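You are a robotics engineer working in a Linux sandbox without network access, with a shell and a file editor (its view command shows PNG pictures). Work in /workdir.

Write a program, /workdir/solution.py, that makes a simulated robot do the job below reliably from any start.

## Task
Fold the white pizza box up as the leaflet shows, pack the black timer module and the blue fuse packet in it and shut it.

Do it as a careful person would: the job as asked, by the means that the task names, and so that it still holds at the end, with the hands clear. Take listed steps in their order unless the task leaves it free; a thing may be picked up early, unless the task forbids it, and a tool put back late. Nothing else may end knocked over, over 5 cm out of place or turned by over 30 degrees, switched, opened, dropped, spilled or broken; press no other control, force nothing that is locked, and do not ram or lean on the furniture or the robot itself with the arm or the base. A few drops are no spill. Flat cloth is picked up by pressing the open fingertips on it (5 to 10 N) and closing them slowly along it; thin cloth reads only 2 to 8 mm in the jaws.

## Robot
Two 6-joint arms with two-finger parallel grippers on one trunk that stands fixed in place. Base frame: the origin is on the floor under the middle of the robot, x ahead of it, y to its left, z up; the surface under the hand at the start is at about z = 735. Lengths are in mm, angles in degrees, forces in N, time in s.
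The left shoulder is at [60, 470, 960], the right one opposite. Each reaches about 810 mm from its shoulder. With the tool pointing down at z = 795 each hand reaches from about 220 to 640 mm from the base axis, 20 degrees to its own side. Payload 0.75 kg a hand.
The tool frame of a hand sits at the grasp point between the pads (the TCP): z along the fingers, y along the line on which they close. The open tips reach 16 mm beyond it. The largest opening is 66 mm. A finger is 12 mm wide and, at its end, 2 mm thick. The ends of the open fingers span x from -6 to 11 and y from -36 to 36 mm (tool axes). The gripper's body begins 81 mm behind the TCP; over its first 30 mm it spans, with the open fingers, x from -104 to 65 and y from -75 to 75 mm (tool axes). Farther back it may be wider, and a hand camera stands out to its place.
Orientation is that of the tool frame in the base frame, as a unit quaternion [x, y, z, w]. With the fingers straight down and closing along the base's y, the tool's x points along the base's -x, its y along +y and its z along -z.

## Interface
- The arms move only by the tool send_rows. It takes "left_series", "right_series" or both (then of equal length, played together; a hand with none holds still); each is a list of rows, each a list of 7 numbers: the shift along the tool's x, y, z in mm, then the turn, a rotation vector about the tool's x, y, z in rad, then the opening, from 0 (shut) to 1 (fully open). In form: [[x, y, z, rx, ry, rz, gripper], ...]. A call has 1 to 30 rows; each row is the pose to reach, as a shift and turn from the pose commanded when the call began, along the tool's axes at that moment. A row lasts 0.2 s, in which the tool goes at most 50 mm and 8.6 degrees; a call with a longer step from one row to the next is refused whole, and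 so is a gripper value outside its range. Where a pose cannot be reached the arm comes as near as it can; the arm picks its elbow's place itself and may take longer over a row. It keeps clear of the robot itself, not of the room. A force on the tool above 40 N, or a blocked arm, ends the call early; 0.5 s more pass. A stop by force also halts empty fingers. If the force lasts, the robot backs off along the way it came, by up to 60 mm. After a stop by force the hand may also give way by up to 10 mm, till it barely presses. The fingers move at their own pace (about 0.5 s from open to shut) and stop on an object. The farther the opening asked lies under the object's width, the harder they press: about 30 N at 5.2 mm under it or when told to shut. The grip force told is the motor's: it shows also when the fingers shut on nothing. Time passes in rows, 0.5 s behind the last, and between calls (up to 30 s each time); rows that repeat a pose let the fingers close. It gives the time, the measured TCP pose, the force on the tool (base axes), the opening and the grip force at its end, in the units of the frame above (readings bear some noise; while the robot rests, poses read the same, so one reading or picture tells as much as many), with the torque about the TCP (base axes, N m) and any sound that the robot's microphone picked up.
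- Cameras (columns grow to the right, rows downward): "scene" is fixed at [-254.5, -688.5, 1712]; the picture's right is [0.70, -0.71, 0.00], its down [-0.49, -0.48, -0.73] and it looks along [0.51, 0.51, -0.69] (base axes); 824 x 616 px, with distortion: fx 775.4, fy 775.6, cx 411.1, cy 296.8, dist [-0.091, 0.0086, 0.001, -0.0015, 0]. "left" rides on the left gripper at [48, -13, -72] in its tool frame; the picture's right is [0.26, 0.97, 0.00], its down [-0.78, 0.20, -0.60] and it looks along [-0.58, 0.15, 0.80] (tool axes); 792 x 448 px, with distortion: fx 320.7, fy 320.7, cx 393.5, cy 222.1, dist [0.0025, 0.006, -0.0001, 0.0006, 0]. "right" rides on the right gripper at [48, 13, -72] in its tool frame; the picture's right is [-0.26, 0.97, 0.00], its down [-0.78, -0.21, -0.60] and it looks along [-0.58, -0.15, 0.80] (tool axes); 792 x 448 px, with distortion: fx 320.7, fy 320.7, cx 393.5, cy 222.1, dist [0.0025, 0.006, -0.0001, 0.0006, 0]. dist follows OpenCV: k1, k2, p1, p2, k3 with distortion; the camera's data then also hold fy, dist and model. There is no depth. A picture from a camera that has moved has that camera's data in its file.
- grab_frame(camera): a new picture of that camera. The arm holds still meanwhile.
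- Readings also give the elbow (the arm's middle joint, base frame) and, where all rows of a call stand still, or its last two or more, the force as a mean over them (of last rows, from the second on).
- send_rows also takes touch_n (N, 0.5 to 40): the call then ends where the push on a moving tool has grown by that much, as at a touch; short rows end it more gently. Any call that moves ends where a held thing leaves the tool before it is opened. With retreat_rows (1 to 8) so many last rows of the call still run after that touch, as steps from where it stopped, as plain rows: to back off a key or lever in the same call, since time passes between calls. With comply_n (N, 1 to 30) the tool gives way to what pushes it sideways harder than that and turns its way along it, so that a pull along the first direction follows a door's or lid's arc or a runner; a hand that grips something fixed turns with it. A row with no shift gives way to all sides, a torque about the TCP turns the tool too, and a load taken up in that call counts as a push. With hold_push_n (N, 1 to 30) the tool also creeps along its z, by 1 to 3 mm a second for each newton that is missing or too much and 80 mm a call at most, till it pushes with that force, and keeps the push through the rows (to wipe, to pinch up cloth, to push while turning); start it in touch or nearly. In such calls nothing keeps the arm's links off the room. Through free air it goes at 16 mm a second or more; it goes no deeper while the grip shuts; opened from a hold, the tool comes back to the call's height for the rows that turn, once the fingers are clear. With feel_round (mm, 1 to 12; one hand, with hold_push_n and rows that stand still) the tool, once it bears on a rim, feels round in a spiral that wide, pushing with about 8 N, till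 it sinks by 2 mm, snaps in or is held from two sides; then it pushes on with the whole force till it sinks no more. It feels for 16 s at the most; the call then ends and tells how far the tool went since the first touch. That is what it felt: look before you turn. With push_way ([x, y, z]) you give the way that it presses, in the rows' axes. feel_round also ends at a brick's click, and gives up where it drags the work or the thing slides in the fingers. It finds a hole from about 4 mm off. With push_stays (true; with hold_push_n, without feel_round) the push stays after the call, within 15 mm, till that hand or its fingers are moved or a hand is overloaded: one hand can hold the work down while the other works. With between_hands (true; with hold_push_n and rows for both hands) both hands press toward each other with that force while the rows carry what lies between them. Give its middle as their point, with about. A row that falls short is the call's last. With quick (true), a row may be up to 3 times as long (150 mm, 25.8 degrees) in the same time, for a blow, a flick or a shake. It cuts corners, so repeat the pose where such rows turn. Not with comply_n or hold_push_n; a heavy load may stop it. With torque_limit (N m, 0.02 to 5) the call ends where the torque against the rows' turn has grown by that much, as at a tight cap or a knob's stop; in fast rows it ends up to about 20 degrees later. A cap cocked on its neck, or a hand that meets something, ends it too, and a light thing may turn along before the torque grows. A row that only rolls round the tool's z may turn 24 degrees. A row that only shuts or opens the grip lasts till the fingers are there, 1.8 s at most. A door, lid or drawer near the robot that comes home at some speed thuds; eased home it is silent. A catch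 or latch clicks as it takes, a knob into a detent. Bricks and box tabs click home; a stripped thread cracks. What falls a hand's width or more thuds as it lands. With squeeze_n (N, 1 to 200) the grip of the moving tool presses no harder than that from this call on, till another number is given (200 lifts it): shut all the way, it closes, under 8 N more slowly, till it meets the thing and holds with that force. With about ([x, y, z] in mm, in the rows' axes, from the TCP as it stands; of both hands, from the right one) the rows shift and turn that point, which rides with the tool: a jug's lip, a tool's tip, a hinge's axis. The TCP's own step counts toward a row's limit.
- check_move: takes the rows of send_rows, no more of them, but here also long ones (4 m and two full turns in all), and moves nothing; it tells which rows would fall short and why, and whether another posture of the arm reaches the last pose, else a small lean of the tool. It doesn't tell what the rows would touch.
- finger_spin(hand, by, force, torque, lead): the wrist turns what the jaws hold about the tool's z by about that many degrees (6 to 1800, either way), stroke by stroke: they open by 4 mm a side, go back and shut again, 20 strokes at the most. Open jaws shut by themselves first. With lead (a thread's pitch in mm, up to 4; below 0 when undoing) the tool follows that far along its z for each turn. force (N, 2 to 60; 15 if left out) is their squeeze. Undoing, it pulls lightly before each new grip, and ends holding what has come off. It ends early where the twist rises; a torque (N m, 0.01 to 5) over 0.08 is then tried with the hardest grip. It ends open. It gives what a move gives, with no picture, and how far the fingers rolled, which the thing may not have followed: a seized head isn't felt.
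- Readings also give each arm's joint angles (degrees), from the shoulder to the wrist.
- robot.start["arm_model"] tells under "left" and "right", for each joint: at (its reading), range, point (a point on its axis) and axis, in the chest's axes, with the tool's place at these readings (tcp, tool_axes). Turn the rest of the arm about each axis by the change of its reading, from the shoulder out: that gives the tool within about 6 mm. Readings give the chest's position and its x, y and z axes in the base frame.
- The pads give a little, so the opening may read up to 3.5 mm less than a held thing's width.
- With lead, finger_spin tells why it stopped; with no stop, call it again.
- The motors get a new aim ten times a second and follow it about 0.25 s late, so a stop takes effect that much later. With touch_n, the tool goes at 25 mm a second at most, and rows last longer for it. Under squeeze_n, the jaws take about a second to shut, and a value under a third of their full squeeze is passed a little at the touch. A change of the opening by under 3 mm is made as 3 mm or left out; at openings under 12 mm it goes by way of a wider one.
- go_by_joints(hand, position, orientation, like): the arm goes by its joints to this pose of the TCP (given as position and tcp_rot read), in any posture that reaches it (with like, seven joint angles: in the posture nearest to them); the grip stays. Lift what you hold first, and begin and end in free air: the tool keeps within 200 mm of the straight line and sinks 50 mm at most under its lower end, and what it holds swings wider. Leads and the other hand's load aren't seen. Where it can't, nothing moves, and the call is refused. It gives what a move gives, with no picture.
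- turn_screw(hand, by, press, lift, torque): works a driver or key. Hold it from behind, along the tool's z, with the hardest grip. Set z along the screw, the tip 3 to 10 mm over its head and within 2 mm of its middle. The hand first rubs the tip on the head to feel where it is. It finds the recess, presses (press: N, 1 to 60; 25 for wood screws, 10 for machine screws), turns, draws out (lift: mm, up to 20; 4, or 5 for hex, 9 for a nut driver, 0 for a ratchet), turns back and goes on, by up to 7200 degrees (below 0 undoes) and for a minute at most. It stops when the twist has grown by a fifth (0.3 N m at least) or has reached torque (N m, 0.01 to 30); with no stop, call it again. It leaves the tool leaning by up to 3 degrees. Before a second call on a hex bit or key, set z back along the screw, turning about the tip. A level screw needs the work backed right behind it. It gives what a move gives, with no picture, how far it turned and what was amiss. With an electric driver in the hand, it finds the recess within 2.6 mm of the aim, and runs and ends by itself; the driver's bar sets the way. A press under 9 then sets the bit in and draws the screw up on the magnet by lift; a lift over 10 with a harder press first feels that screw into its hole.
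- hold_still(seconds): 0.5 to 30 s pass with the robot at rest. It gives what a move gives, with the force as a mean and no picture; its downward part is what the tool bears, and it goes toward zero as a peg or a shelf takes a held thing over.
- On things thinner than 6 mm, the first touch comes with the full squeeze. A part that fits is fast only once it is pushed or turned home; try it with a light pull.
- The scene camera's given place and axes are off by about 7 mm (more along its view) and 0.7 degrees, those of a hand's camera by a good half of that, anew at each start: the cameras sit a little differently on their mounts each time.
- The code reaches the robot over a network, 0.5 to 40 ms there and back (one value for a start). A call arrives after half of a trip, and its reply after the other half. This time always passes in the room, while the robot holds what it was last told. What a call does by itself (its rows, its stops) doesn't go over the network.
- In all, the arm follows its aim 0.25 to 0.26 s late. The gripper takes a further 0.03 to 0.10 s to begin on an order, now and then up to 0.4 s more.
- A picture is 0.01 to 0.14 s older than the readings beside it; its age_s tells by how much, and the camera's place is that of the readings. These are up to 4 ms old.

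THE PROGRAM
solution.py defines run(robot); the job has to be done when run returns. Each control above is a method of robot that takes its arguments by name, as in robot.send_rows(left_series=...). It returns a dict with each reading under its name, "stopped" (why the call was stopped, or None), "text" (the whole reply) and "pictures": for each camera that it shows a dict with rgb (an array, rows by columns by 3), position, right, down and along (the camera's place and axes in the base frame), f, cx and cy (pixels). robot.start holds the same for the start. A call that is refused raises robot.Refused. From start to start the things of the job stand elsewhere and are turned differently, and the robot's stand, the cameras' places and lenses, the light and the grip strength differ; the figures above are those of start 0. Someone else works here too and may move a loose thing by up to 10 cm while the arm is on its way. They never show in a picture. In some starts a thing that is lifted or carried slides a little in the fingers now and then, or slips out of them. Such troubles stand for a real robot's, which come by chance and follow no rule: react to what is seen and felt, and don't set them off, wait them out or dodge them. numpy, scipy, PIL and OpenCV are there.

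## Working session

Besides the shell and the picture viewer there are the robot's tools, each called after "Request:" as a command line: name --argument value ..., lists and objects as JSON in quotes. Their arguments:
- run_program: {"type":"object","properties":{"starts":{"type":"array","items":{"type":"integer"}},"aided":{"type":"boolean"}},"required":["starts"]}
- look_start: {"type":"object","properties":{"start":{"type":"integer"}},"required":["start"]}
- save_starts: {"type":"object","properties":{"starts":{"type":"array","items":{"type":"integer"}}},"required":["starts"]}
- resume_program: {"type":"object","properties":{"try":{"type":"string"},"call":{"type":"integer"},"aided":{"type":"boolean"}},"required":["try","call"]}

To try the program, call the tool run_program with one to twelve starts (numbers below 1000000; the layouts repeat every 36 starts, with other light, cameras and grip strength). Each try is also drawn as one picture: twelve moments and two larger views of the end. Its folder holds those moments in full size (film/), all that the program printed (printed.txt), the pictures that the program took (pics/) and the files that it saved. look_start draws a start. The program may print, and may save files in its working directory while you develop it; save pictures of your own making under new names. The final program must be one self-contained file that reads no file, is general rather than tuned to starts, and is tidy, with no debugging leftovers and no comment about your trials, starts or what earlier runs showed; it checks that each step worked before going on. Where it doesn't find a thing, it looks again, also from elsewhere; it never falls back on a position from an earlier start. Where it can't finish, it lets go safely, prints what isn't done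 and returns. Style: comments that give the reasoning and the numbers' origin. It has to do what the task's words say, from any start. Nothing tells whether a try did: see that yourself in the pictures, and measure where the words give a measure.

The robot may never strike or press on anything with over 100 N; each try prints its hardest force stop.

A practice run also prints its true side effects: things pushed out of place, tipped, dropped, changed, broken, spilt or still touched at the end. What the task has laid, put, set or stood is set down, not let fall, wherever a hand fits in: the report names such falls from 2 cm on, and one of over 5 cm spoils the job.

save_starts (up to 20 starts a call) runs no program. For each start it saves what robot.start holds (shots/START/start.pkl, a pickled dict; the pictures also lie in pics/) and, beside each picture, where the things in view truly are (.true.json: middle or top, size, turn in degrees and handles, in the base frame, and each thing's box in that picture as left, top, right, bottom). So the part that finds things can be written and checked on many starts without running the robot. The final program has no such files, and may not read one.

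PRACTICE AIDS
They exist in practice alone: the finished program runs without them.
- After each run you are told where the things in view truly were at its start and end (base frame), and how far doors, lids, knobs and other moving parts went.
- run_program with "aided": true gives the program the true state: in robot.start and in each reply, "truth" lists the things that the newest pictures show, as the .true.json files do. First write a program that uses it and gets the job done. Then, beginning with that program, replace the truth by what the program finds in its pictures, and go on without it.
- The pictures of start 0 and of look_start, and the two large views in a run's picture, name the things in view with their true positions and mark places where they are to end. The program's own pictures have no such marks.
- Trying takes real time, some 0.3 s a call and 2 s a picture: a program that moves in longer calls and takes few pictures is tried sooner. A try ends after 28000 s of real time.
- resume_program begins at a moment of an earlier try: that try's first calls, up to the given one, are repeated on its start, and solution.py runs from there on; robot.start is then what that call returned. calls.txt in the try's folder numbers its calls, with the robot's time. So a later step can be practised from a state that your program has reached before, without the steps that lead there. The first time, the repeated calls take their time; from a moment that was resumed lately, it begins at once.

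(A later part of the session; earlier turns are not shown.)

```bash
cd /workdir && ls && wc -l src/*.py
```

```text
__pycache__
ana.py
cam.py
dry.py
exp.py
fit0.py
fit1.py
fit2.py
fit3.py
geo0.py
gv.py
idk.py
idk2.py
idk3.py
idk4.py
kin.py
lg.sh
lib.py
lib0.py
log.txt
mk.sh
mont.py
pics
py
rec.pkl
rec.py
res.py
runs
shots
sl.sh
solution.py
src
src_041
src_044
src_048
src_049
src_051
start0
sum.py
tmp
top.py
true_poses.npy
    82 src/a_math.py
   372 src/b_arm.py
   139 src/c_box.py
   274 src/d_vision.py
   334 src/e_room.py
   147 src/f_plan.py
   667 src/g_steps.py
   113 src/j_job.py
    98 src/z_debug.py
  2226 total
```

```bash
cd /workdir && cat src/j_job.py
```

```text
# ---------------------------------------------------------------- the job
def leaflet(box):
    """The stages of the job in the leaflet's order. Within a stage the first step that is missing comes next."""
    near, far = '-+' if cosd(box.place[2]) > 0 else '+-'
    s = {'-': -1, '+': 1}
    return [
        [Lift('side' + near, 'side' + far), Lift('side' + far, 'side' + near),
         *(Fold('side' + tag, [(-u * s[tag], v) for v in (0, 35, -35) for u in (15, 35)], 148, 78, 86.) for tag in (near, far))],
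        [Ear('front', far), Ear('front', near)],
        [Ear('back', near), Ear('back', far)],
        [Tip('front', (0, -88)), Roll()],
        # The flap is left springy, at about 55 degrees: its push on the front wall is what keeps the lid shut.
        [Tip('flap', (0, 238)), Fold('flap', [(0, 140), (0, 125), (-40, 130), (40, 130)], 97, 42, 54.)],
        [*(Tip('wing' + tag, (106 * s[tag], 175), 0) for tag in (near, far)),
         *(Fold('wing' + tag, [(-u * s[tag], v) for u, v in ((20, 140), (10, 160), (-10, 130), (45, 135))], 161, 88, 97.)
           for tag in (far, near))],
        # What is already folded is checked once more, since it cannot be mended with the lid up.
        [Roll(), Ear('back', near), Ear('back', far), Raise()],
        [Pack(good, u) for good, u in zip(goods(), (-36, 38))],
        [Raise(), Shut()]]


class Job:
    def __init__(self, robot):
        self.bot = Bot(robot)
        self.eyes = Eyes(self.bot)

    def attempt(self, action, *arguments):
        """Do something, and get the hands out of it if it goes wrong."""
        try:
            action(*arguments)
            return True
        except Trouble as trouble:
            print('Trying again:', trouble)
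            self.let_go()
            return False

    def let_go(self):
        """Open the fingers of the hands that are down at the work and draw them back, one by one if need be."""
        for arms in (self.bot.arms, self.bot.arms[:1], self.bot.arms[1:], self.bot.arms[:1]):
            paths = [Path(arm).by(0, 4, width=min(arm.width + 14, OPEN)) for arm in arms if arm.point()[2] < TABLE + 130]
            with suppress(Trouble):
                self.bot.play([path.by(-path.end.R[:, 2] * 30).by(Z * 50) for path in paths], squeeze_n=200)
                if len(arms) == 2:
                    return

    def look(self, result=()):
        if not any(self.attempt(self.eyes.look, dict(result), rank) for rank in range(5)):
            raise Trouble('the box was not found again')

    def move_box(self, coming):
        """Bring the box to a place that suits the coming steps, in as few strokes as the arms allow."""
        eyes = self.eyes
        goal, promised = best_place(eyes.room, eyes.box, coming)
        print('goal', PLACES[goal], round(promised))
        for _ in range(8):
            off = norm(difference(PLACES[goal], eyes.box.place) * SLIDE_MM)
            if off < 8 or off < 35 and coming[0].plan(eyes)[0] > min(promised - 3, 6) and eyes.lies_well():
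                return
            before, route = routes(eyes.room, eyes.box)[1], [goal]
            while before[route[-1]] >= 0:
                route.append(before[route[-1]])
            kind, moves = Draw if has_handle(eyes.box) else Slide, []
            for target in dict.fromkeys(route[int(part * (len(route) - 1))] for part in (0, .3, .5, .7, .85)):
                moves.append(kind(eyes.room, eyes.box, difference(PLACES[target], eyes.box.place)))
                if moves[-1].score > 4:
                    break
            move = max(moves, key=lambda m: m.score)
            if move.score < -10:
                return
            print('slide', move.move, round(move.score), move.ways, move.hand)
            self.attempt(move.perform, eyes)
            self.look()

    def finish(self, stage, later):
        eyes, placed = self.eyes, False
        while missing := [step for step in stage if not step.done(eyes.box)]:
            step = missing[0]
            score, *plan = step.plan(eyes)
            if not placed and (score < 3 or not eyes.lies_well()):
                self.move_box(missing + later)
                placed = True
                continue
            step.tries, placed = step.tries + 1, False
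            if step.tries > 5:
                raise Trouble(f'this step did not work: {step}')
            print('STEP', step, round(score), plan)
            if score > -15:
                self.attempt(step.perform, eyes, *plan)
                self.look(step.result)

    def work(self):
        self.eyes.calibrate()
        self.look()
        stages = leaflet(self.eyes.box)
        for i, stage in enumerate(stages):
            self.finish(stage, sum(stages[i + 1:], []))
        # The lid has to stay shut by itself.
        self.bot.hold(10)
        self.look()
        self.finish(stages[-1], [])


def run(robot):
    job = Job(robot)
    try:
        job.work()
        print('The box is folded, packed and shut.')
    except Trouble as trouble:
        job.let_go()
        print('The job is not done:', trouble)
```

```bash
cd /workdir && cat src/g_steps.py | sed -n 1,340p
```

```text
# ---------------------------------------------------------------- the steps
# A crease that was folded to some angle and held there for about 10 s springs back to
# 0.68 times that angle less 12 degrees. All folds overshoot by that rule.
SKEWS = {(sign, skew): abs(skew) / 5 for sign in (1, -1) for skew in (0, -15, 15, -30, 30)}
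PINCHES = {(s, sign, lean): abs(lean) / 6 for s, sign, lean in product((1, -1), (1, -1), (0, 15, -15, 30, -30))}
NOTHING = np.zeros((0, 4))
RAISED = 7.    # degrees at which a fingertip fits under a panel's free edge


def scoop(edge, d, slope, tilt, sign, skew, under):
    """The outer finger of the open hand on the lower corner of a free edge that points along d,
    its tip `under` mm past that corner but 2 mm off the table."""
    down = -d * sind(tilt + 5) - Z * cosd(tilt + 5)
    corner = edge - (Z * cosd(slope) - d * sind(slope)) * CARD / 2
    depth = np.clip((corner[2] - TABLE - 2 - abs(skew) / 12) / -down[2], 0, under)
    return Pose(corner + down * depth, leaning(-d, tilt, sign * d) @ Ry(skew), finger(sign), OPEN)


def wall_pinch(box, v, s, sign, lean):
    """The shut fingers 19 mm down a side wall, leaning along it."""
    point, R = box.on('side+' if s > 0 else 'side-', 115 * s, v)
    n = R[:, 2]
    return Pose(point, frame(n * n[2] - Z, n * sign) @ Ry(lean * sign))


class Step:
    """One hand works on the card while the other holds the box down with a fingertip.

    A step tells whether it is `done`, which creases it changes and to what (`result`), the `ways`
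    to do it, the working hand's `pose` at each stage, and the `spots` on which to hold.
    """
    push, ways, name, tried, tries = 14., SKEWS, '', (), 0

    def __str__(self):
        return f'{type(self).__name__.lower()} {self.name}'.strip()

    def bent(self, box, a):
        return box.but({self.name: a})

    def moving_card(self, box):
        return np.vstack([self.bent(box, a).standing() for a in self.stages(box)])

    def work(self, box):
        return Strokes(self.ways, lambda *way: [self.pose(box, a, *way) for a in self.stages(box)], box.standing())

    def holds(self, box):
        return Strokes(fingertip_ways(self.spots), lambda spot, *way: [fingertip(box.at(*spot, CARD), *way)],
                       self.moving_card(box), presses=True)

    def team(self, box):
        box = box.but(place=(0, 0, 0))
        return Team(self.work(box), self.holds(box))

    def plan(self, eyes):
        """Score, hand, way and helping ways where the box lies now. Ways that were tried before count for less."""
        team = self.team(eyes.box)
        for strokes in (team.work, *team.helps):
            strokes.cost += [2 * self.tried.count(way) for way in strokes.ways]
        return team.choose(eyes.room, eyes.box.place)

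    def perform(self, eyes, hand, way, helps):
        self.eyes, self.bot, self.way, self.helps = eyes, eyes.bot, way, helps
        self.tried += (way, *helps)
        self.arm = getattr(self.bot, hand)
        self.helper = self.bot.other(self.arm)
        self.run()

    @property
    def box(self):
        return self.eyes.box

    def at(self, a, **details):
        return self.pose(self.box, a, *self.way, **details)

    def hold_pose(self):
        spot, *way = self.helps[0]
        return self.box.placed(fingertip(Box().at(*spot, CARD), *way))

    def engage(self, hover):
        """Bring both hands over the box, make sure that it is still there, and hold it down."""
        self.bot.travel({self.arm: hover, self.helper: self.hold_pose().slack(Z * 22)}, self.eyes.headroom())
        self.eyes.glance(self.helper, strict=True)
        hold = self.hold_pose()
        Path(self.helper).to(hold.slack(Z * 6), 2).to(hold.but(load=-Z * self.push), 4).play()
        self.eyes.glance(self.arm, self.loose())

    def loose(self):
        """The creases that holding the box down may change."""
        return ()

    def line_up(self, pose, rows=None):
        Path(self.arm).to(pose, rows).play()
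        self.arm.settle()

    def leave(self, path):
        """Play the working hand's way out. The other lets go at its end, or first if it is in the way."""
        late = Path(self.helper).wait(len(path) - 2).relax().by(Z * 60)
        if self.bot.keep_apart([path, late]):
            return path.play(late)
        Path(self.helper).relax().by(-70 * self.helper.goal.R[:, 2]).play()
        path.play()


class Lift(Step):
    """Give a side its first bend: hold it flat and lift the blank by the opposite edge.

    A flat edge leaves no gap for a finger, so that one is lifted by friction, pushing 7 N against it.
    """
    top = 48.

    def __init__(self, name, far):
        self.name, self.far, self.result = name, far, {name: 14.}
        _, (u, v), (s, _), _ = PANELS[name]
        self.spots = [(u + 19 * s, v + shift) for shift in (0, -12, 12)]

    def done(self, box):
        return box.angle[self.name] >= RAISED

    def stages(self, box):
        return 0, self.top / 2, self.top

    def work(self, box):
        flat = bool(box.angle[self.far] < RAISED)
        self.ways = {(flat, sign, skew): cost for (sign, skew), cost in SKEWS.items() if not (flat and skew)}
        return super().work(box)

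    def moving_card(self, box):
        hinge, d, _ = box.crease(self.name)
        card = hinge + (box.but({self.name: 0}).points() - hinge) @ rmat(np.cross(Z, d) * self.top).T
        return np.insert(card[card[:, 2] > TABLE + 8], 3, 3., axis=1)

    def pose(self, box, a, flat, sign, skew):
        hinge, (far_hinge, d, depth) = box.crease(self.name)[0], box.crease(self.far)
        # The lifted side gives way by about a fifth of the angle.
        r, slope = d * cosd(a) + Z * sind(a), 1.2 * a + box.angle[self.far]
        edge = hinge + r * norm(far_hinge - hinge) + (d * cosd(slope) + Z * sind(slope)) * depth
        if flat:
            return scoop(edge, d, slope, 8 + .3 * a, sign, 0, 0).but(load=.3 * Z - 7 * r)
        return scoop(edge, d, slope, 26, sign, skew, 12 + a / 6)

    def loose(self):
        return self.name, self.far

    def run(self):
        arm, flat, d = self.arm, self.way[0], self.box.crease(self.far)[1]
        self.engage(self.at(0).slack(d * (6 if flat else 18) + Z * 40))
        start = self.at(0)
        self.line_up(start.slack(d * 5 + Z * 10 if flat else d * 16 + Z))
        if flat:
            Path(arm).to(start.but(d * 4, load=-1.5 * Z), 3).wait(1).to(start.but(load=start.load - Z), 4).play()
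            for a in (.2, .6, 1.2):    # it slips unless the fingertip leaves the table slowly
                Path(arm).through([self.at(a)]).play()
        path = Path(arm) if flat else Path(arm).to(start, 3)
        path.through(map(self.at, (2, 3, 4.5, 6, 8, *steps(8, self.top, 2.5)))).play()
        path = Path(arm).through(self.at(a).but(load=self.at(a).load * np.interp(a, [15, 30], [0, .5]))
                                 for a in steps(self.top, 13, 5))
        self.leave(path.by(d * 22).by(Z * 30).wait(1))


class Fold(Step):
    """Get a finger under a raised panel and fold it over to `top`, from where it springs back."""

    def __init__(self, name, spots, top, least, rest):
        self.name, self.spots, self.top, self.least, self.result = name, spots, top, least, {name: rest}

    def done(self, box):
        return box.angle[self.name] >= self.least

    def stages(self, box):
        return box.angle[self.name], 60, 90, self.top

    def pose(self, box, a, sign, skew):
        hinge, d, depth = box.crease(self.name)
        r, n = d * cosd(a) + Z * sind(a), Z * cosd(a) - d * sind(a)
        pose = scoop(hinge + r * depth, d, a, np.interp(a, [20, 90, 172], [26, 6, 28]), sign, skew, 11)
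        # Past upright the fingertip itself bears on the panel's outer face.
        point = hinge + r * (depth - 11) - n * CARD / 2 if a > 85 else pose.point
        return pose.but(point=point, load=n * np.interp(a - box.angle[self.name], [0, 20, 160], [0, 2, 4]))

    def loose(self):
        return [NAMES[i] for i in family(NAMES.index(self.name))[:-1]]

    def run(self):
        d = self.box.crease(self.name)[1]
        self.engage(self.at(self.box.angle[self.name]).slack(d * 20 + Z * 30))
        start = self.box.angle[self.name]
        self.line_up(self.at(start).slack(d * 16 + Z))
        Path(self.arm).to(self.at(start), 3).through(map(self.at, steps(start, self.top, 7))).play()
        self.bot.hold(10)
        self.leave(Path(self.arm).through(self.at(a).slack() for a in steps(self.top, .6 * self.top - 8, 10)).by(Z * 55))


class Ear(Step):
    """Pinch an ear from above and roll the wrist. Pushed from outside, it would only tilt its side wall."""
    push = 9.
    ways = {(sign, lean, direction): lean / 4 for sign in (1, -1) for lean in (0, 15, 28)
            for direction in range(0, 360 if lean else 1, 45)}

    def __init__(self, end, tag):
        self.end, self.name, self.side, self.s = end, f'{end} ear{tag}', 'side' + tag, int(tag + '1')
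        # A front ear must stay short of square, or the inner wall lands on it. A back ear that stays
        # short hangs over the back wall and locks it.
        self.e, self.top, self.least = (-1, 146., 80) if end == 'front' else (1, 153., 85)
        self.result = {self.name: self.least + 6.}

    def done(self, box):
        return box.angle[self.name] >= self.least or box.angle[self.end] > 30

    def holds(self, box):
        far = (130, 180) if self.end == 'front' else (-100, -135) if box.angle['front'] < 30 else (-15, 175)
        self.spots = [(u, v) for v in far for u in (0, -50 * self.s)]
        return super().holds(box)

    def stages(self, box):
        return np.linspace(box.angle[self.name], self.top, 6)

    def pose(self, box, a, sign, lean, direction, width=0., wall=76.):
        """The side wall leans out to `wall` meanwhile, which lifts the ear's corner off the floor."""
        side = np.interp(a - box.angle[self.name], [0, 40], [box.angle[self.side], wall if box.angle['front'] < 30 else 89])
        point, R = box.but({self.name: a, self.side: side}).on(self.name, 115 * self.s, 93 * self.e)
        z, n = box.R @ Rz(direction) @ X * np.tan(np.radians(lean)) - self.s * R[:, 0], R[:, 2]
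        return Pose(point, frame(z - n * (n @ z), n * sign), TIP, width)

    def run(self):
        self.engage(self.at(self.box.angle[self.name], width=26).slack(Z * 35))
        start = self.box.angle[self.name]
        self.line_up(self.at(start, width=26), 4)
        Path(self.arm).through([self.at(start)]).wait(2).play(squeeze_n=200)
        Path(self.arm).through(map(self.at, steps(start, self.top, 7))).play()
        self.bot.hold(8)
        path = Path(self.arm).through(self.at(a, wall=wall) for a, wall in np.linspace((self.top, 76), (.58 * self.top, 84), 9))
        path.to(self.at(.58 * self.top, wall=92), 2).wait(2).to(self.at(.58 * self.top, wall=86), 1)
        self.leave(path.by(0, 3, width=20).by(Z * 55))


class Tip(Step):
    """Give a panel its first bend: hold it flat and tip the box up by one of its side walls."""
    top = 42.

    def __init__(self, name, spot, along=25):
        self.name, self.spots, self.along, self.result = name, [spot], along, {name: 16.}
        self.ways = {way: cost for way, cost in PINCHES.items() if way[0] * spot[0] <= 0}

    def done(self, box):
        return box.angle[self.name] >= RAISED + 2

    def stages(self, box):
        return 0, self.top / 2, self.top

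    def turn(self, box, a):
        """The box tips about the crease or, for a wing, about the edge of the base 6 mm beyond it."""
        hinge, d, _ = box.crease(self.name)
        return hinge + 6 * box.U * (d @ box.U), rmat(np.cross(Z, d) * a)

    def moving_card(self, box):
        (hinge, T), card = self.turn(box, self.top), box.but({self.name: 0}).standing()
        return np.vstack([card, np.insert(hinge + (card[:, :3] - hinge) @ T.T, 3, 3., axis=1)])

    def pose(self, box, a, *way, width=0.):
        pinch, (hinge, T) = wall_pinch(box, self.along, *way), self.turn(box, a)
        return Pose(hinge + T @ (pinch.point - hinge), T @ pinch.R, TIP, width)

    def loose(self):
        return [NAMES[i] for i in family(NAMES.index(self.name))[:-1]]

    def run(self):
        arm, back = self.arm, -self.at(0).R[:, 2]
        self.engage(self.at(0, width=30).slack(back * 35))
        self.line_up(self.at(0, width=30), 4)
        Path(arm).through([self.at(0)]).wait(2).play(squeeze_n=6)
        Path(arm).through(self.at(a).but(load=2 * Z) for a in steps(0, self.top, 4)).play()
        self.bot.hold(3)
        Path(arm).through(map(self.at, steps(self.top, .45 * self.top, 5))).play()
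        Path(self.helper).relax().by(Z * 60).play()    # held any longer, the panel would be bent flat again
        Path(arm).through(map(self.at, steps(.45 * self.top, 0, 5))).by(0, 3, width=28).by(back * 45).play(squeeze_n=200)


class Roll(Step):
    """Raise the front wall, curl the inner wall over the ears and push its tabs into the slots.

    The inner finger leads the inner wall; the outer one comes to back the front wall. The stage
    `a` is the sum of the three creases' angles.
    """
    push, name, result = 16., 'front', ROLLED
    spots = [(u, v) for v in (30, 38) for u in (0, 20, -20)]
    ways = {(u, *way): cost for u in (20, -20) for way, cost in SKEWS.items()}

    def done(self, box):
        return box.rolled

    def start(self, box):
        return box.total(*ROLLED)

    def stages(self, box):
        return [max(a, self.start(box)) for a in (0, 60, 90, 120, 160, 190, 210, 230, 270)]

    def bent(self, box, a):
        front = min(box.angle['front'] + a - self.start(box), 90)
        top = min(box.angle['top'] + (a - front - box.angle['top'] - box.angle['inner']) * .6, 80)
        return box.but({'front': front, 'top': top, 'inner': a - front - top})

    def pose(self, box, a, u, sign, skew):
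        V, start, bent = box.V, self.start(box), self.bent(box, a)
        point, R = bent.on('inner', u, -111.3 - np.interp(a, [190, 235], [31, 37]), -1)
        if a < 76:
            point = bent.on('inner', u, -152.3, -1)[0] + 11 * (V * sind(14) - Z * cosd(14))
        tilt = np.interp(a, [90, 180, 200, 225, 250], [35, 20, 8, -2, -3])
        width = np.interp(a, [45, 90, 150, 180], [14, 66, 66, 46]) if a < 190 else (box.local(point)[1] + 64) / cosd(tilt)
        load = R[:, 2] * min(np.interp(a, [85, 100], [2.5, 6]), (a - start) / 10) + V * np.interp(a, [190, 250], [0, 6])
        return Pose(point, leaning(V, tilt, sign * V) @ Ry(skew), finger(sign, width + 3 * (a < 150)), width, load)

    def ridge(self, box, u, tilt, sign, skew):
        """The shut fingers on an end of the wall's top, leaning in along it."""
        way = -np.sign(u) * box.U
        return Pose(box.at(u, -55.5, 49), leaning(way, tilt, sign * way) @ Ry(skew))

    def team(self, box):
        box = box.but(place=(0, 0, 0))
        ways = {(u, tilt, sign, skew): abs(tilt - 25) / 5 + abs(skew) / 5
                for u, tilt, sign, skew in product((-72, 72), (25, 35), (1, -1), (0, 10, -10))}
        team = Team(self.work(box), self.holds(box), Strokes(ways, lambda *way: [self.ridge(box, *way)], box.standing()))
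        team.gaps[1] = team.work.gaps_to(team.helps[1], slice(-1, None))    # it comes only at the end
        return team

    def loose(self):
        return tuple(self.result)

    def run(self):
        arm, helper, V = self.arm, self.helper, self.box.V
        self.engage(self.at(self.start(self.box)).slack(Z * 30 - V * 20))
        start = self.start(self.box)
        self.line_up(self.at(start).slack(Z * 12 * (start > 90) - V * 16))
        Path(arm).to(self.at(start), 3).through(map(self.at, steps(start, 270, 6))).play()
        Path(arm).through([self.at(270).but(width=0.)]).wait(5).play()
        for _ in range(3):
            if arm.width > 12:
                self.bot.hold(2)
        Path(arm).wait(2).play(squeeze_n=16)
```

```bash
cd /workdir && cat src/g_steps.py | sed -n 340,670p
```

```text
        Path(arm).wait(2).play(squeeze_n=16)
        # The tabs click in only if the wall is pressed down while the pinching fingers slide down it.
        ridge = self.ridge(self.box, *self.helps[1])
        back, side = -ridge.R[:, 2], self.box.U * np.sign(self.helps[1][0])
        Path(helper).relax().by(Z * 70).over(ridge.slack(side * 20 + V * 90 + Z * 40), 80).to(ridge.slack(back * 30)).to(ridge.slack(Z * 6)).play()
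        helper.settle()
        self.bot.heard, pinch = '', Pose(arm.point(), arm.goal.R)
        Path(helper).to(ridge.but(load=-Z * 20), 5).wait(1).play()
        for force in (8, 14, 20, 26):
            Path(arm).to(pinch.but(load=-Z * force), 2).wait(3).play()
            if self.bot.heard.count('click') >= 2:
                break
        Path(arm).to(Pose(arm.point(), pinch.R), 3).by(0, 3, width=40).wait(1).play(squeeze_n=200)
        Path(helper).relax().by(back * 40).play()
        Path(arm).by(Z * 60).play()


class Raise(Step):
    """Swing the back wall and the lid up, leading them by the flap's outer face.

    The fingertip sticks to the card and would buckle the lid if it crept toward the crease, so
    it runs on a spiral that widens by 2.5 mm.
    """
    name, top, result = 'back', 100., {'back': 45., 'lid': 4.}
    spots = [(u, v) for v in (0, 15) for u in (0, -30, 30)]

    def done(self, box):
        return box.total('back', 'lid') >= 33

    def stages(self, box):
        return np.linspace(box.angle['back'], self.top, 6)

    def bent(self, box, a):
        return box.but({'back': min(a, 90), 'lid': box.angle['lid'] + max(a - 90, 0)})

    def pose(self, box, a, sign, skew):
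        raised = self.bent(box, a)
        _, along, n = raised.on('lid', 0, 0)[1].T
        point = raised.on('flap', 0, 225.7, -1)[0] + along * np.interp(a, [0, 90], [1, 3.5])
        R = leaning(-box.V, np.interp(a, [0, 30, 70], [38, 30, 18]), sign * box.V) @ Ry(skew)
        return Pose(point, R, finger(sign), OPEN, n * np.interp(a - box.angle['back'], [0, 15], [0, 1.8]))

    def run(self):
        V = self.box.V
        self.engage(self.at(self.box.angle['back']).slack(V * 22 + Z * 55))
        start = self.box.angle['back']
        self.line_up(self.at(start).slack(V * 16))
        Path(self.arm).to(self.at(start), 3).through(map(self.at, steps(start, self.top, 4))).play()
        self.bot.hold(8)
        self.leave(Path(self.arm).through(self.at(a).slack() for a in steps(self.top, 36, 8)).by(V * 12).by(Z * 70))


class Pack(Step):
    """The right hand takes one of the goods across its width and sets it down in its half of the box.

    The places leave 12 mm or more to where the wings and the flap come down.
    """
    result, packed, LEANS = {}, False, (0, 15, -15, 28, -28)

    def __init__(self, good, u):
        self.good, self.name, self.u = good, good.name, u

    def done(self, box):
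        return self.packed

    def grip(self, foot, yaw, lean, width=0.):
        return Pose(foot + 4 * Z, Rz(yaw) @ frame(-Z, Y) @ Ry(lean), TIP, width)

    def team(self, box):
        box = box.but(place=(0, 0, 0))
        ways = {(yaw, lean): abs(lean) / 4 for yaw, lean in product(range(0, 360, 90), self.LEANS)}
        return Team(Strokes(ways, lambda *way: [self.grip(box.at(self.u, 9, CARD), *way)], box.standing()), hands=('right',))

    def stroke(self, count, first, last, lean):
        """From where the good lies to its place, no higher than it must be to pass what stands in its way."""
        foot, spot, card = self.good.foot, self.box.at(self.u, 9, CARD), self.box.standing()
        poses = []
        for t in np.linspace(0, 1, count):
            point = foot + (spot - foot) * t
            away = np.maximum(norm(card[:, :2] - point[:2], axis=1) - 52, 0)
            point[2] = max(TABLE + 36, (card[:, 2] + 11 - away).max())
            poses.append(self.grip(point, first + (last - first) * t, lean))
        return [self.grip(foot, first, lean), *poses, self.grip(spot, last, lean)]

    def reach(self):
        """Hover over the good till its own camera shows it right under the fingers. Returns the way to carry it."""
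        arm, good, eyes = self.arm, self.good, self.eyes
        for _ in range(3):
            square = (self.box.place[2] - good.yaw + 45) % 90 - 45
            ways = {(first, first + square + turn, lean): abs(lean) / 4 + abs(square + turn) / 60 for first, turn, lean
                    in product((good.yaw, good.yaw + 180), range(-180, 181, 90), self.LEANS)}
            team = Team(Strokes(ways, lambda *way: self.stroke(6, *way), self.box.standing()), hands=('right',))
            score, _, (first, last, lean), _ = team.choose(eyes.room, (0, 0, 0))
            print('    way', round(score), round(first), round(last), lean)
            if score < -15:
                break
            foot, yaw, grip = good.foot, good.yaw, self.grip(good.foot, first, lean, OPEN)
            self.bot.travel({arm: grip.slack(-80 * grip.R[:, 2])}, eyes.headroom())
            if not good.find(eyes.view('right'), foot, self.box):
                self.search()
            turned = (good.yaw - yaw + 90) % 180 - 90
            if norm(good.foot - foot) < 12 and abs(turned) < 12:
                return first + turned, last, lean
        raise Trouble(f'the {self.name} could not be reached')

    def search(self):
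        known = [] if self.good.foot is None else [self.good.foot]
        board = [] if self.eyes.room.board is None else [self.eyes.room.board]
        table = [(self.eyes.room.line[1] + x, y) for y in (-290, -130, -400) for x in (120, 260)]
        self.eyes.search(self.good, [*known, *board, self.box.at(0, 0), *table])

    def check_grip(self):
        if abs(self.arm.width + 1.5 - self.good.size[1]) > 5:    # the pads give by up to 3.5 mm
            raise Trouble(f'the {self.name} is not in the fingers')

    def set_down(self, pose):
        self.line_up(pose.slack(8 * Z), 5)
        self.line_up(pose, 3)
        self.bot.laden = False
        Path(self.arm).by(0, 4, width=self.good.size[1] + 11).wait(1).by(-70 * pose.R[:, 2]).play()

    def run(self):
        arm, good = self.arm, self.good
        self.eyes.aside(self.helper)
        self.search()
        way = self.reach()
        grip, *carry, _ = self.stroke(int(norm(self.box.local(good.foot)) / 16) + 4, *way)
        self.line_up(grip.but(-22 * grip.R[:, 2], width=OPEN))
        self.line_up(grip.but(width=OPEN), 3)
        Path(arm).through([grip]).wait(5).play(squeeze_n=good.squeeze)
        self.check_grip()
        try:
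            self.bot.laden = True
            Path(arm).to(carry[0], 4).through(carry).play()
            self.check_grip()
            self.eyes.glance(arm, strict=True)
            self.set_down(self.stroke(2, *way)[-1])
        except Trouble:
            if arm.width > good.size[1] - 8 and self.bot.laden:    # still held, so it goes back where it lay
                nearest = int(np.argmin([norm(pose.point[:2] - arm.point()[:2]) for pose in carry]))
                Path(arm).to(carry[nearest], 5).through(carry[nearest::-1]).play()
                self.set_down(grip)
            raise
        finally:
            self.bot.laden, good.foot = False, arm.point()
        self.search()
        u, v, _ = self.box.local(good.corners()).T
        print('    packed', u, v)
        self.packed = np.abs(u).max() < 78 and -31 < v.min() and v.max() < 56


class Shut(Step):
    """Lead the lid over, tuck the flap in behind the front wall and press the lid home.

    The stage `a` is the sum of the back wall's and the lid's angles. From 150 on the hand forks
    the box's back corner: one finger lies on the lid, the other backs the back wall.
    """
    name, result = 'lid', SHUT

    def done(self, box):
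        return box.shut and self.start(box) >= 174

    def start(self, box):
        return box.total('back', 'lid')

    def bent(self, box, a):
        lid = max(min(box.angle['lid'], 50), a - 90)
        return box.but({'back': a - lid, 'lid': lid})

    def pose(self, box, a, sign, skew):
        V, bent = box.V, self.bent(box, a)
        point, R = bent.on('lid', 0, 104.7 + np.interp(a, [80, 140, 146, 149], [100, 104, 54, 43.5]), -1)
        if a < 81:    # so far the lid overhangs, and the finger's side bears on its end
            point = bent.on('lid', 0, 217.7, -1)[0] - np.interp(a, [45, 81], [16, 13]) * (V * sind(9) + Z * cosd(9))
        # The second finger comes down 5 mm behind the corner, and only then closes in on the wall.
        width, tilt = np.interp(a, [149, 150], [60, 54]), np.interp(a, [100, 135, 146, 149, 165, 181], [30, 22, 22, 40, 33, 31])
        force = min(np.interp(a, [90, 140, 149], [2, 2.8, 4.5]), (a - self.start(box)) / 20)
        load = unit(R[:, 2] - Z * np.interp(a, [100, 140], [0, 1])) * force
        return Pose(point, leaning(-V, tilt, sign * V) @ Ry(skew), finger(-sign, width + 2), width, load)

    def tucker(self, box, v, h, sign, skew):
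        return Pose(box.at(0, v, h), leaning(box.V, 45, sign * box.V) @ Ry(skew))

    def team(self, box):
        box = box.but(place=(0, 0, 0))
        lead = Strokes(SKEWS, lambda *way: [self.pose(box, a, *way) for a in (self.start(box), 135, 146, 150, 156, 166)], NOTHING)
        spots = (-57, WALL), (-57, WALL), (-57, WALL), (-92, 100), (-47, 68), (-51, 50)
        return Team(lead, Strokes(SKEWS, lambda *way: [self.tucker(box, *spot, *way) for spot in spots], NOTHING))

    def hold_pose(self):
        return self.tucker(self.box, -57, WALL + .5, *self.helps[0])

    def on_flap(self, a, fold):
        """The tucking fingertip 24 mm down the flap, whose crease takes 0.09 N for each degree beyond its rest."""
        point, R = self.bent(self.box, a).but({'flap': fold}).on('flap', 0, 241.7, -1)
        return self.hold_pose().but(point=point, load=R[:, 2] * .09 * max(fold - 52, 0))

    def steer(self, goals, within, rounds):
        """Bring soft arms to their goals against the card, adding 0.35 N for each mm that they are short."""
        for _ in range(rounds):
            self.bot.play([Path(arm).to(goal.but(load=goal.load + self.extra[arm]), 2) for arm, goal in goals.items()])
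            short = {arm: goal.point - arm.point(goal.at) for arm, goal in goals.items()}
            for arm in goals:
                short[arm] -= self.box.U * (self.box.U @ short[arm])
                self.extra[arm] = np.clip(self.extra[arm] + .35 * short[arm], -5, 5)
            print('    steer', *(x @ self.box.R[:, 1:] for arm in goals for x in (short[arm], self.extra[arm])))
            if max(map(norm, short.values())) < within:
                break
        return max(map(norm, short.values()))

    def tuck(self):
        """The flap's edge passes the front wall from 98 degrees on, while the lid is 19 degrees open or more.
        The fingertip sticks to the card, so its track sets both the flap's and the lid's angle."""
        arm, helper, V = self.arm, self.helper, self.box.V
        self.extra = {arm: np.zeros(3), helper: np.zeros(3)}
        Path(helper).relax().by(Z * 7, 2).wait(1).by(Z * 40 - V * 38).to(self.on_flap(150, 15).slack(Z * 6 - V * 10)).play()
        self.steer({arm: self.at(150), helper: self.on_flap(150, 15)}, 1.5, 4)
        self.eyes.view(helper.hand)
        for a, fold in (*np.linspace((150, 40), (155, 104), 6), (159, 103), (163, 102), (166, 101)):
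            tip, lid = self.on_flap(a, fold), self.at(a)
            lid = lid.but(load=lid.load - V * (V @ tip.load))
            # A fingertip that has to push much harder than reckoned is too near the crease or on the flap's edge.
            if self.steer({arm: lid, helper: tip}, 2.5, 4 if fold > 100 else 2) > 6 or self.extra[helper] @ V > 4.9:
                raise Trouble('the flap did not go in')
        Path(helper).relax().by(Z * 5 - V * 25).play(Path(arm).to(self.at(168), 2))
        self.eyes.view(helper.hand)

    def run(self):
        arm, V = self.arm, self.box.V
        self.engage(self.at(self.start(self.box)).slack(V * 22 + Z * 20))
        start = self.start(self.box)
        Path(arm).to(self.at(start), 3).play()
        if not self.box.shut:
            Path(arm).through(map(self.at, (*steps(start, 140, 4), *steps(140, 146, 1), *steps(146, 150, .7)))).play()
            self.tuck()
        path = Path(arm).through(self.at(a).but(load=-7 * Z) for a in (170, 174, 178, 181))
        path.to(path.end.but(load=-16 * Z), 4).play()
        self.bot.hold(10)
        self.leave(Path(arm).relax().by(Z * 8 + V * 4, 3).by(Z * 45 + V * 12, 5))


class Move:
    """One straight stroke that shifts and turns the box by `move`, and how well the arms could do it."""

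    def __init__(self, room, box, move):
        self.move = move
        boxes = [self.along(box, t) for t in np.linspace(0, 1, 7)]
        lying = lying_room(room, box, box.place + np.outer([0, *self.parts()], move))
        score, self.hand, way, helps = self.team(boxes).choose(room, (0, 0, 0))
        self.score, self.ways = min(score, lying.min() - min(lying[0] - 8, 7)), (way, *helps)

    def along(self, box, t):
        return box.but(place=box.place + self.move * t)

    def parts(self):
        """Fractions of the stroke, one for each row, 8 mm apart."""
        return steps(0, 1, 8 / (norm(self.move * SLIDE_MM) + 16))


class Slide(Move):
    """Drag the flat blank with a fingertip of each hand; card grips the pads better than the mat.

    A panel rubs on the mat at its corners, so the fingertips steer well only near corners far apart.
    """
    SPOTS = {(s * u, v): name + tag * (name == 'side') for s, tag in ((-1, '-'), (1, '+')) for name, u, v in (
        ('flap', 58, 236), ('lid', 72, 200), ('back', 76, 83), ('side', 113, 0), ('front', 76, -85), ('inner', 70, -135))}

    def team(self, boxes):
        spots = [spot for spot, name in self.SPOTS.items() if all(boxes[0].angle[NAMES[i]] < 5 for i in family(NAMES.index(name)))]
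        strokes = []
        for directions in ((-80, -45, -10), (10, 45, 80)):
            ways = {way: abs(way[2] - 27) / 8 for way in fingertip_ways(spots, directions, (10, 20, 32), (0,))}
            strokes.append(Strokes(ways, lambda spot, *way: [fingertip(b.at(*spot, CARD), *way) for b in boxes[::3]], NOTHING, True))
        team = Team(*strokes, hands=('left',))
        team.gaps[0] = np.minimum(team.gaps[0], (cdist(*(s.point[:, 0] for s in strokes)) - 140) / 8)
        return team

    def perform(self, eyes):
        bot = eyes.bot

        def tips(t):
            return [fingertip(self.along(eyes.box, t).at(*spot, CARD), *way) for spot, *way in self.ways]
        bot.travel({arm: tip.slack(Z * 25) for arm, tip in zip(bot.arms, tips(0))}, eyes.headroom())
        eyes.glance(bot.left, strict=True)
        # The finger that goes farther does the work, while pressing with the other mostly adds friction.
        lengths = np.array([norm(b.point - a.point) for a, b in zip(tips(0), tips(1))])
        pushes = 5 + 12 * lengths / lengths.max()
        bot.play([Path(arm).to(tip.slack(Z * 6), 2).to(tip.but(load=-Z * push), 4) for arm, tip, push in zip(bot.arms, tips(0), pushes)])
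        paths, start = [Path(arm) for arm in bot.arms], np.array([arm.point(arm.goal.at) for arm in bot.arms])
        for t in self.parts():
            for path, tip, push in zip(paths, tips(t), pushes):
                along = tip.point - path.end.point
                path.append(tip.but(load=(.4 * along / max(norm(along), 2) - Z) * push))    # friction on the mat
        bot.play(paths)
        end = np.array([arm.point(arm.goal.at) for arm in bot.arms])
        print('    dragged', (end - [tip.point for tip in tips(1)]).ravel(), bot.reply['left_ft_force'], bot.reply['right_ft_force'])
        bot.play([Path(arm).to(arm.goal.but(point=np.append(point[:2], TABLE + CARD), load=-Z * 5), 1).relax().by(Z * 40)
                  for arm, point in zip(bot.arms, end)])
        # The box has gone as the fingertips have, unless they slipped.
        turn = wrap(np.subtract(*(atand(*(line[0] - line[1])[1::-1]) for line in (end, start))))
        origin = end.mean(0) + Rz(turn) @ (eyes.box.at(0, 0) - start.mean(0))
        eyes.box = eyes.box.but(place=(*origin[:2], wrap(eyes.box.place[2] + turn)))


class Draw(Move):
    """Draw the box along by a side wall, lifted by 2 mm so that only its own weight rubs on the mat."""

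    def team(self, boxes):
        ways = {way: cost for way, cost in PINCHES.items() if boxes[0].angle['side+' if way[0] > 0 else 'side-'] > 65}
        strokes = Strokes(ways, lambda *way: [wall_pinch(box, 0, *way) for box in boxes], NOTHING)
        strokes.clear = Strokes(ways, lambda *way: [wall_pinch(boxes[0], 0, *way)], boxes[0].standing()).clear
        return Team(strokes)

    def perform(self, eyes):
        bot, arm = eyes.bot, getattr(eyes.bot, self.hand)

        def pinch(t):
            return wall_pinch(self.along(eyes.box, t), 0, *self.ways[0])
        bot.travel({arm: pinch(0).slack(-40 * pinch(0).R[:, 2], width=30), bot.other(arm): parked(bot.other(arm))}, eyes.headroom())
        eyes.glance(arm, strict=True)
        Path(arm).to(pinch(0).but(width=30), 4).play()
        arm.settle()
        Path(arm).through([pinch(0)]).wait(2).play(squeeze_n=16)
        try:
            Path(arm).by(2 * Z, 2).through(pinch(t).but(2 * Z) for t in self.parts()).to(pinch(1), 2).play()
        finally:
            eyes.box = self.along(eyes.box, min(self.parts(), key=lambda t: norm(pinch(t).p - arm.tool()[0]) + norm(rvec(pinch(t).R.T @ arm.tool()[1]))))
        Path(arm).by(0, 3, width=28).by(-45 * arm.goal.R[:, 2]).play(squeeze_n=200)
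```

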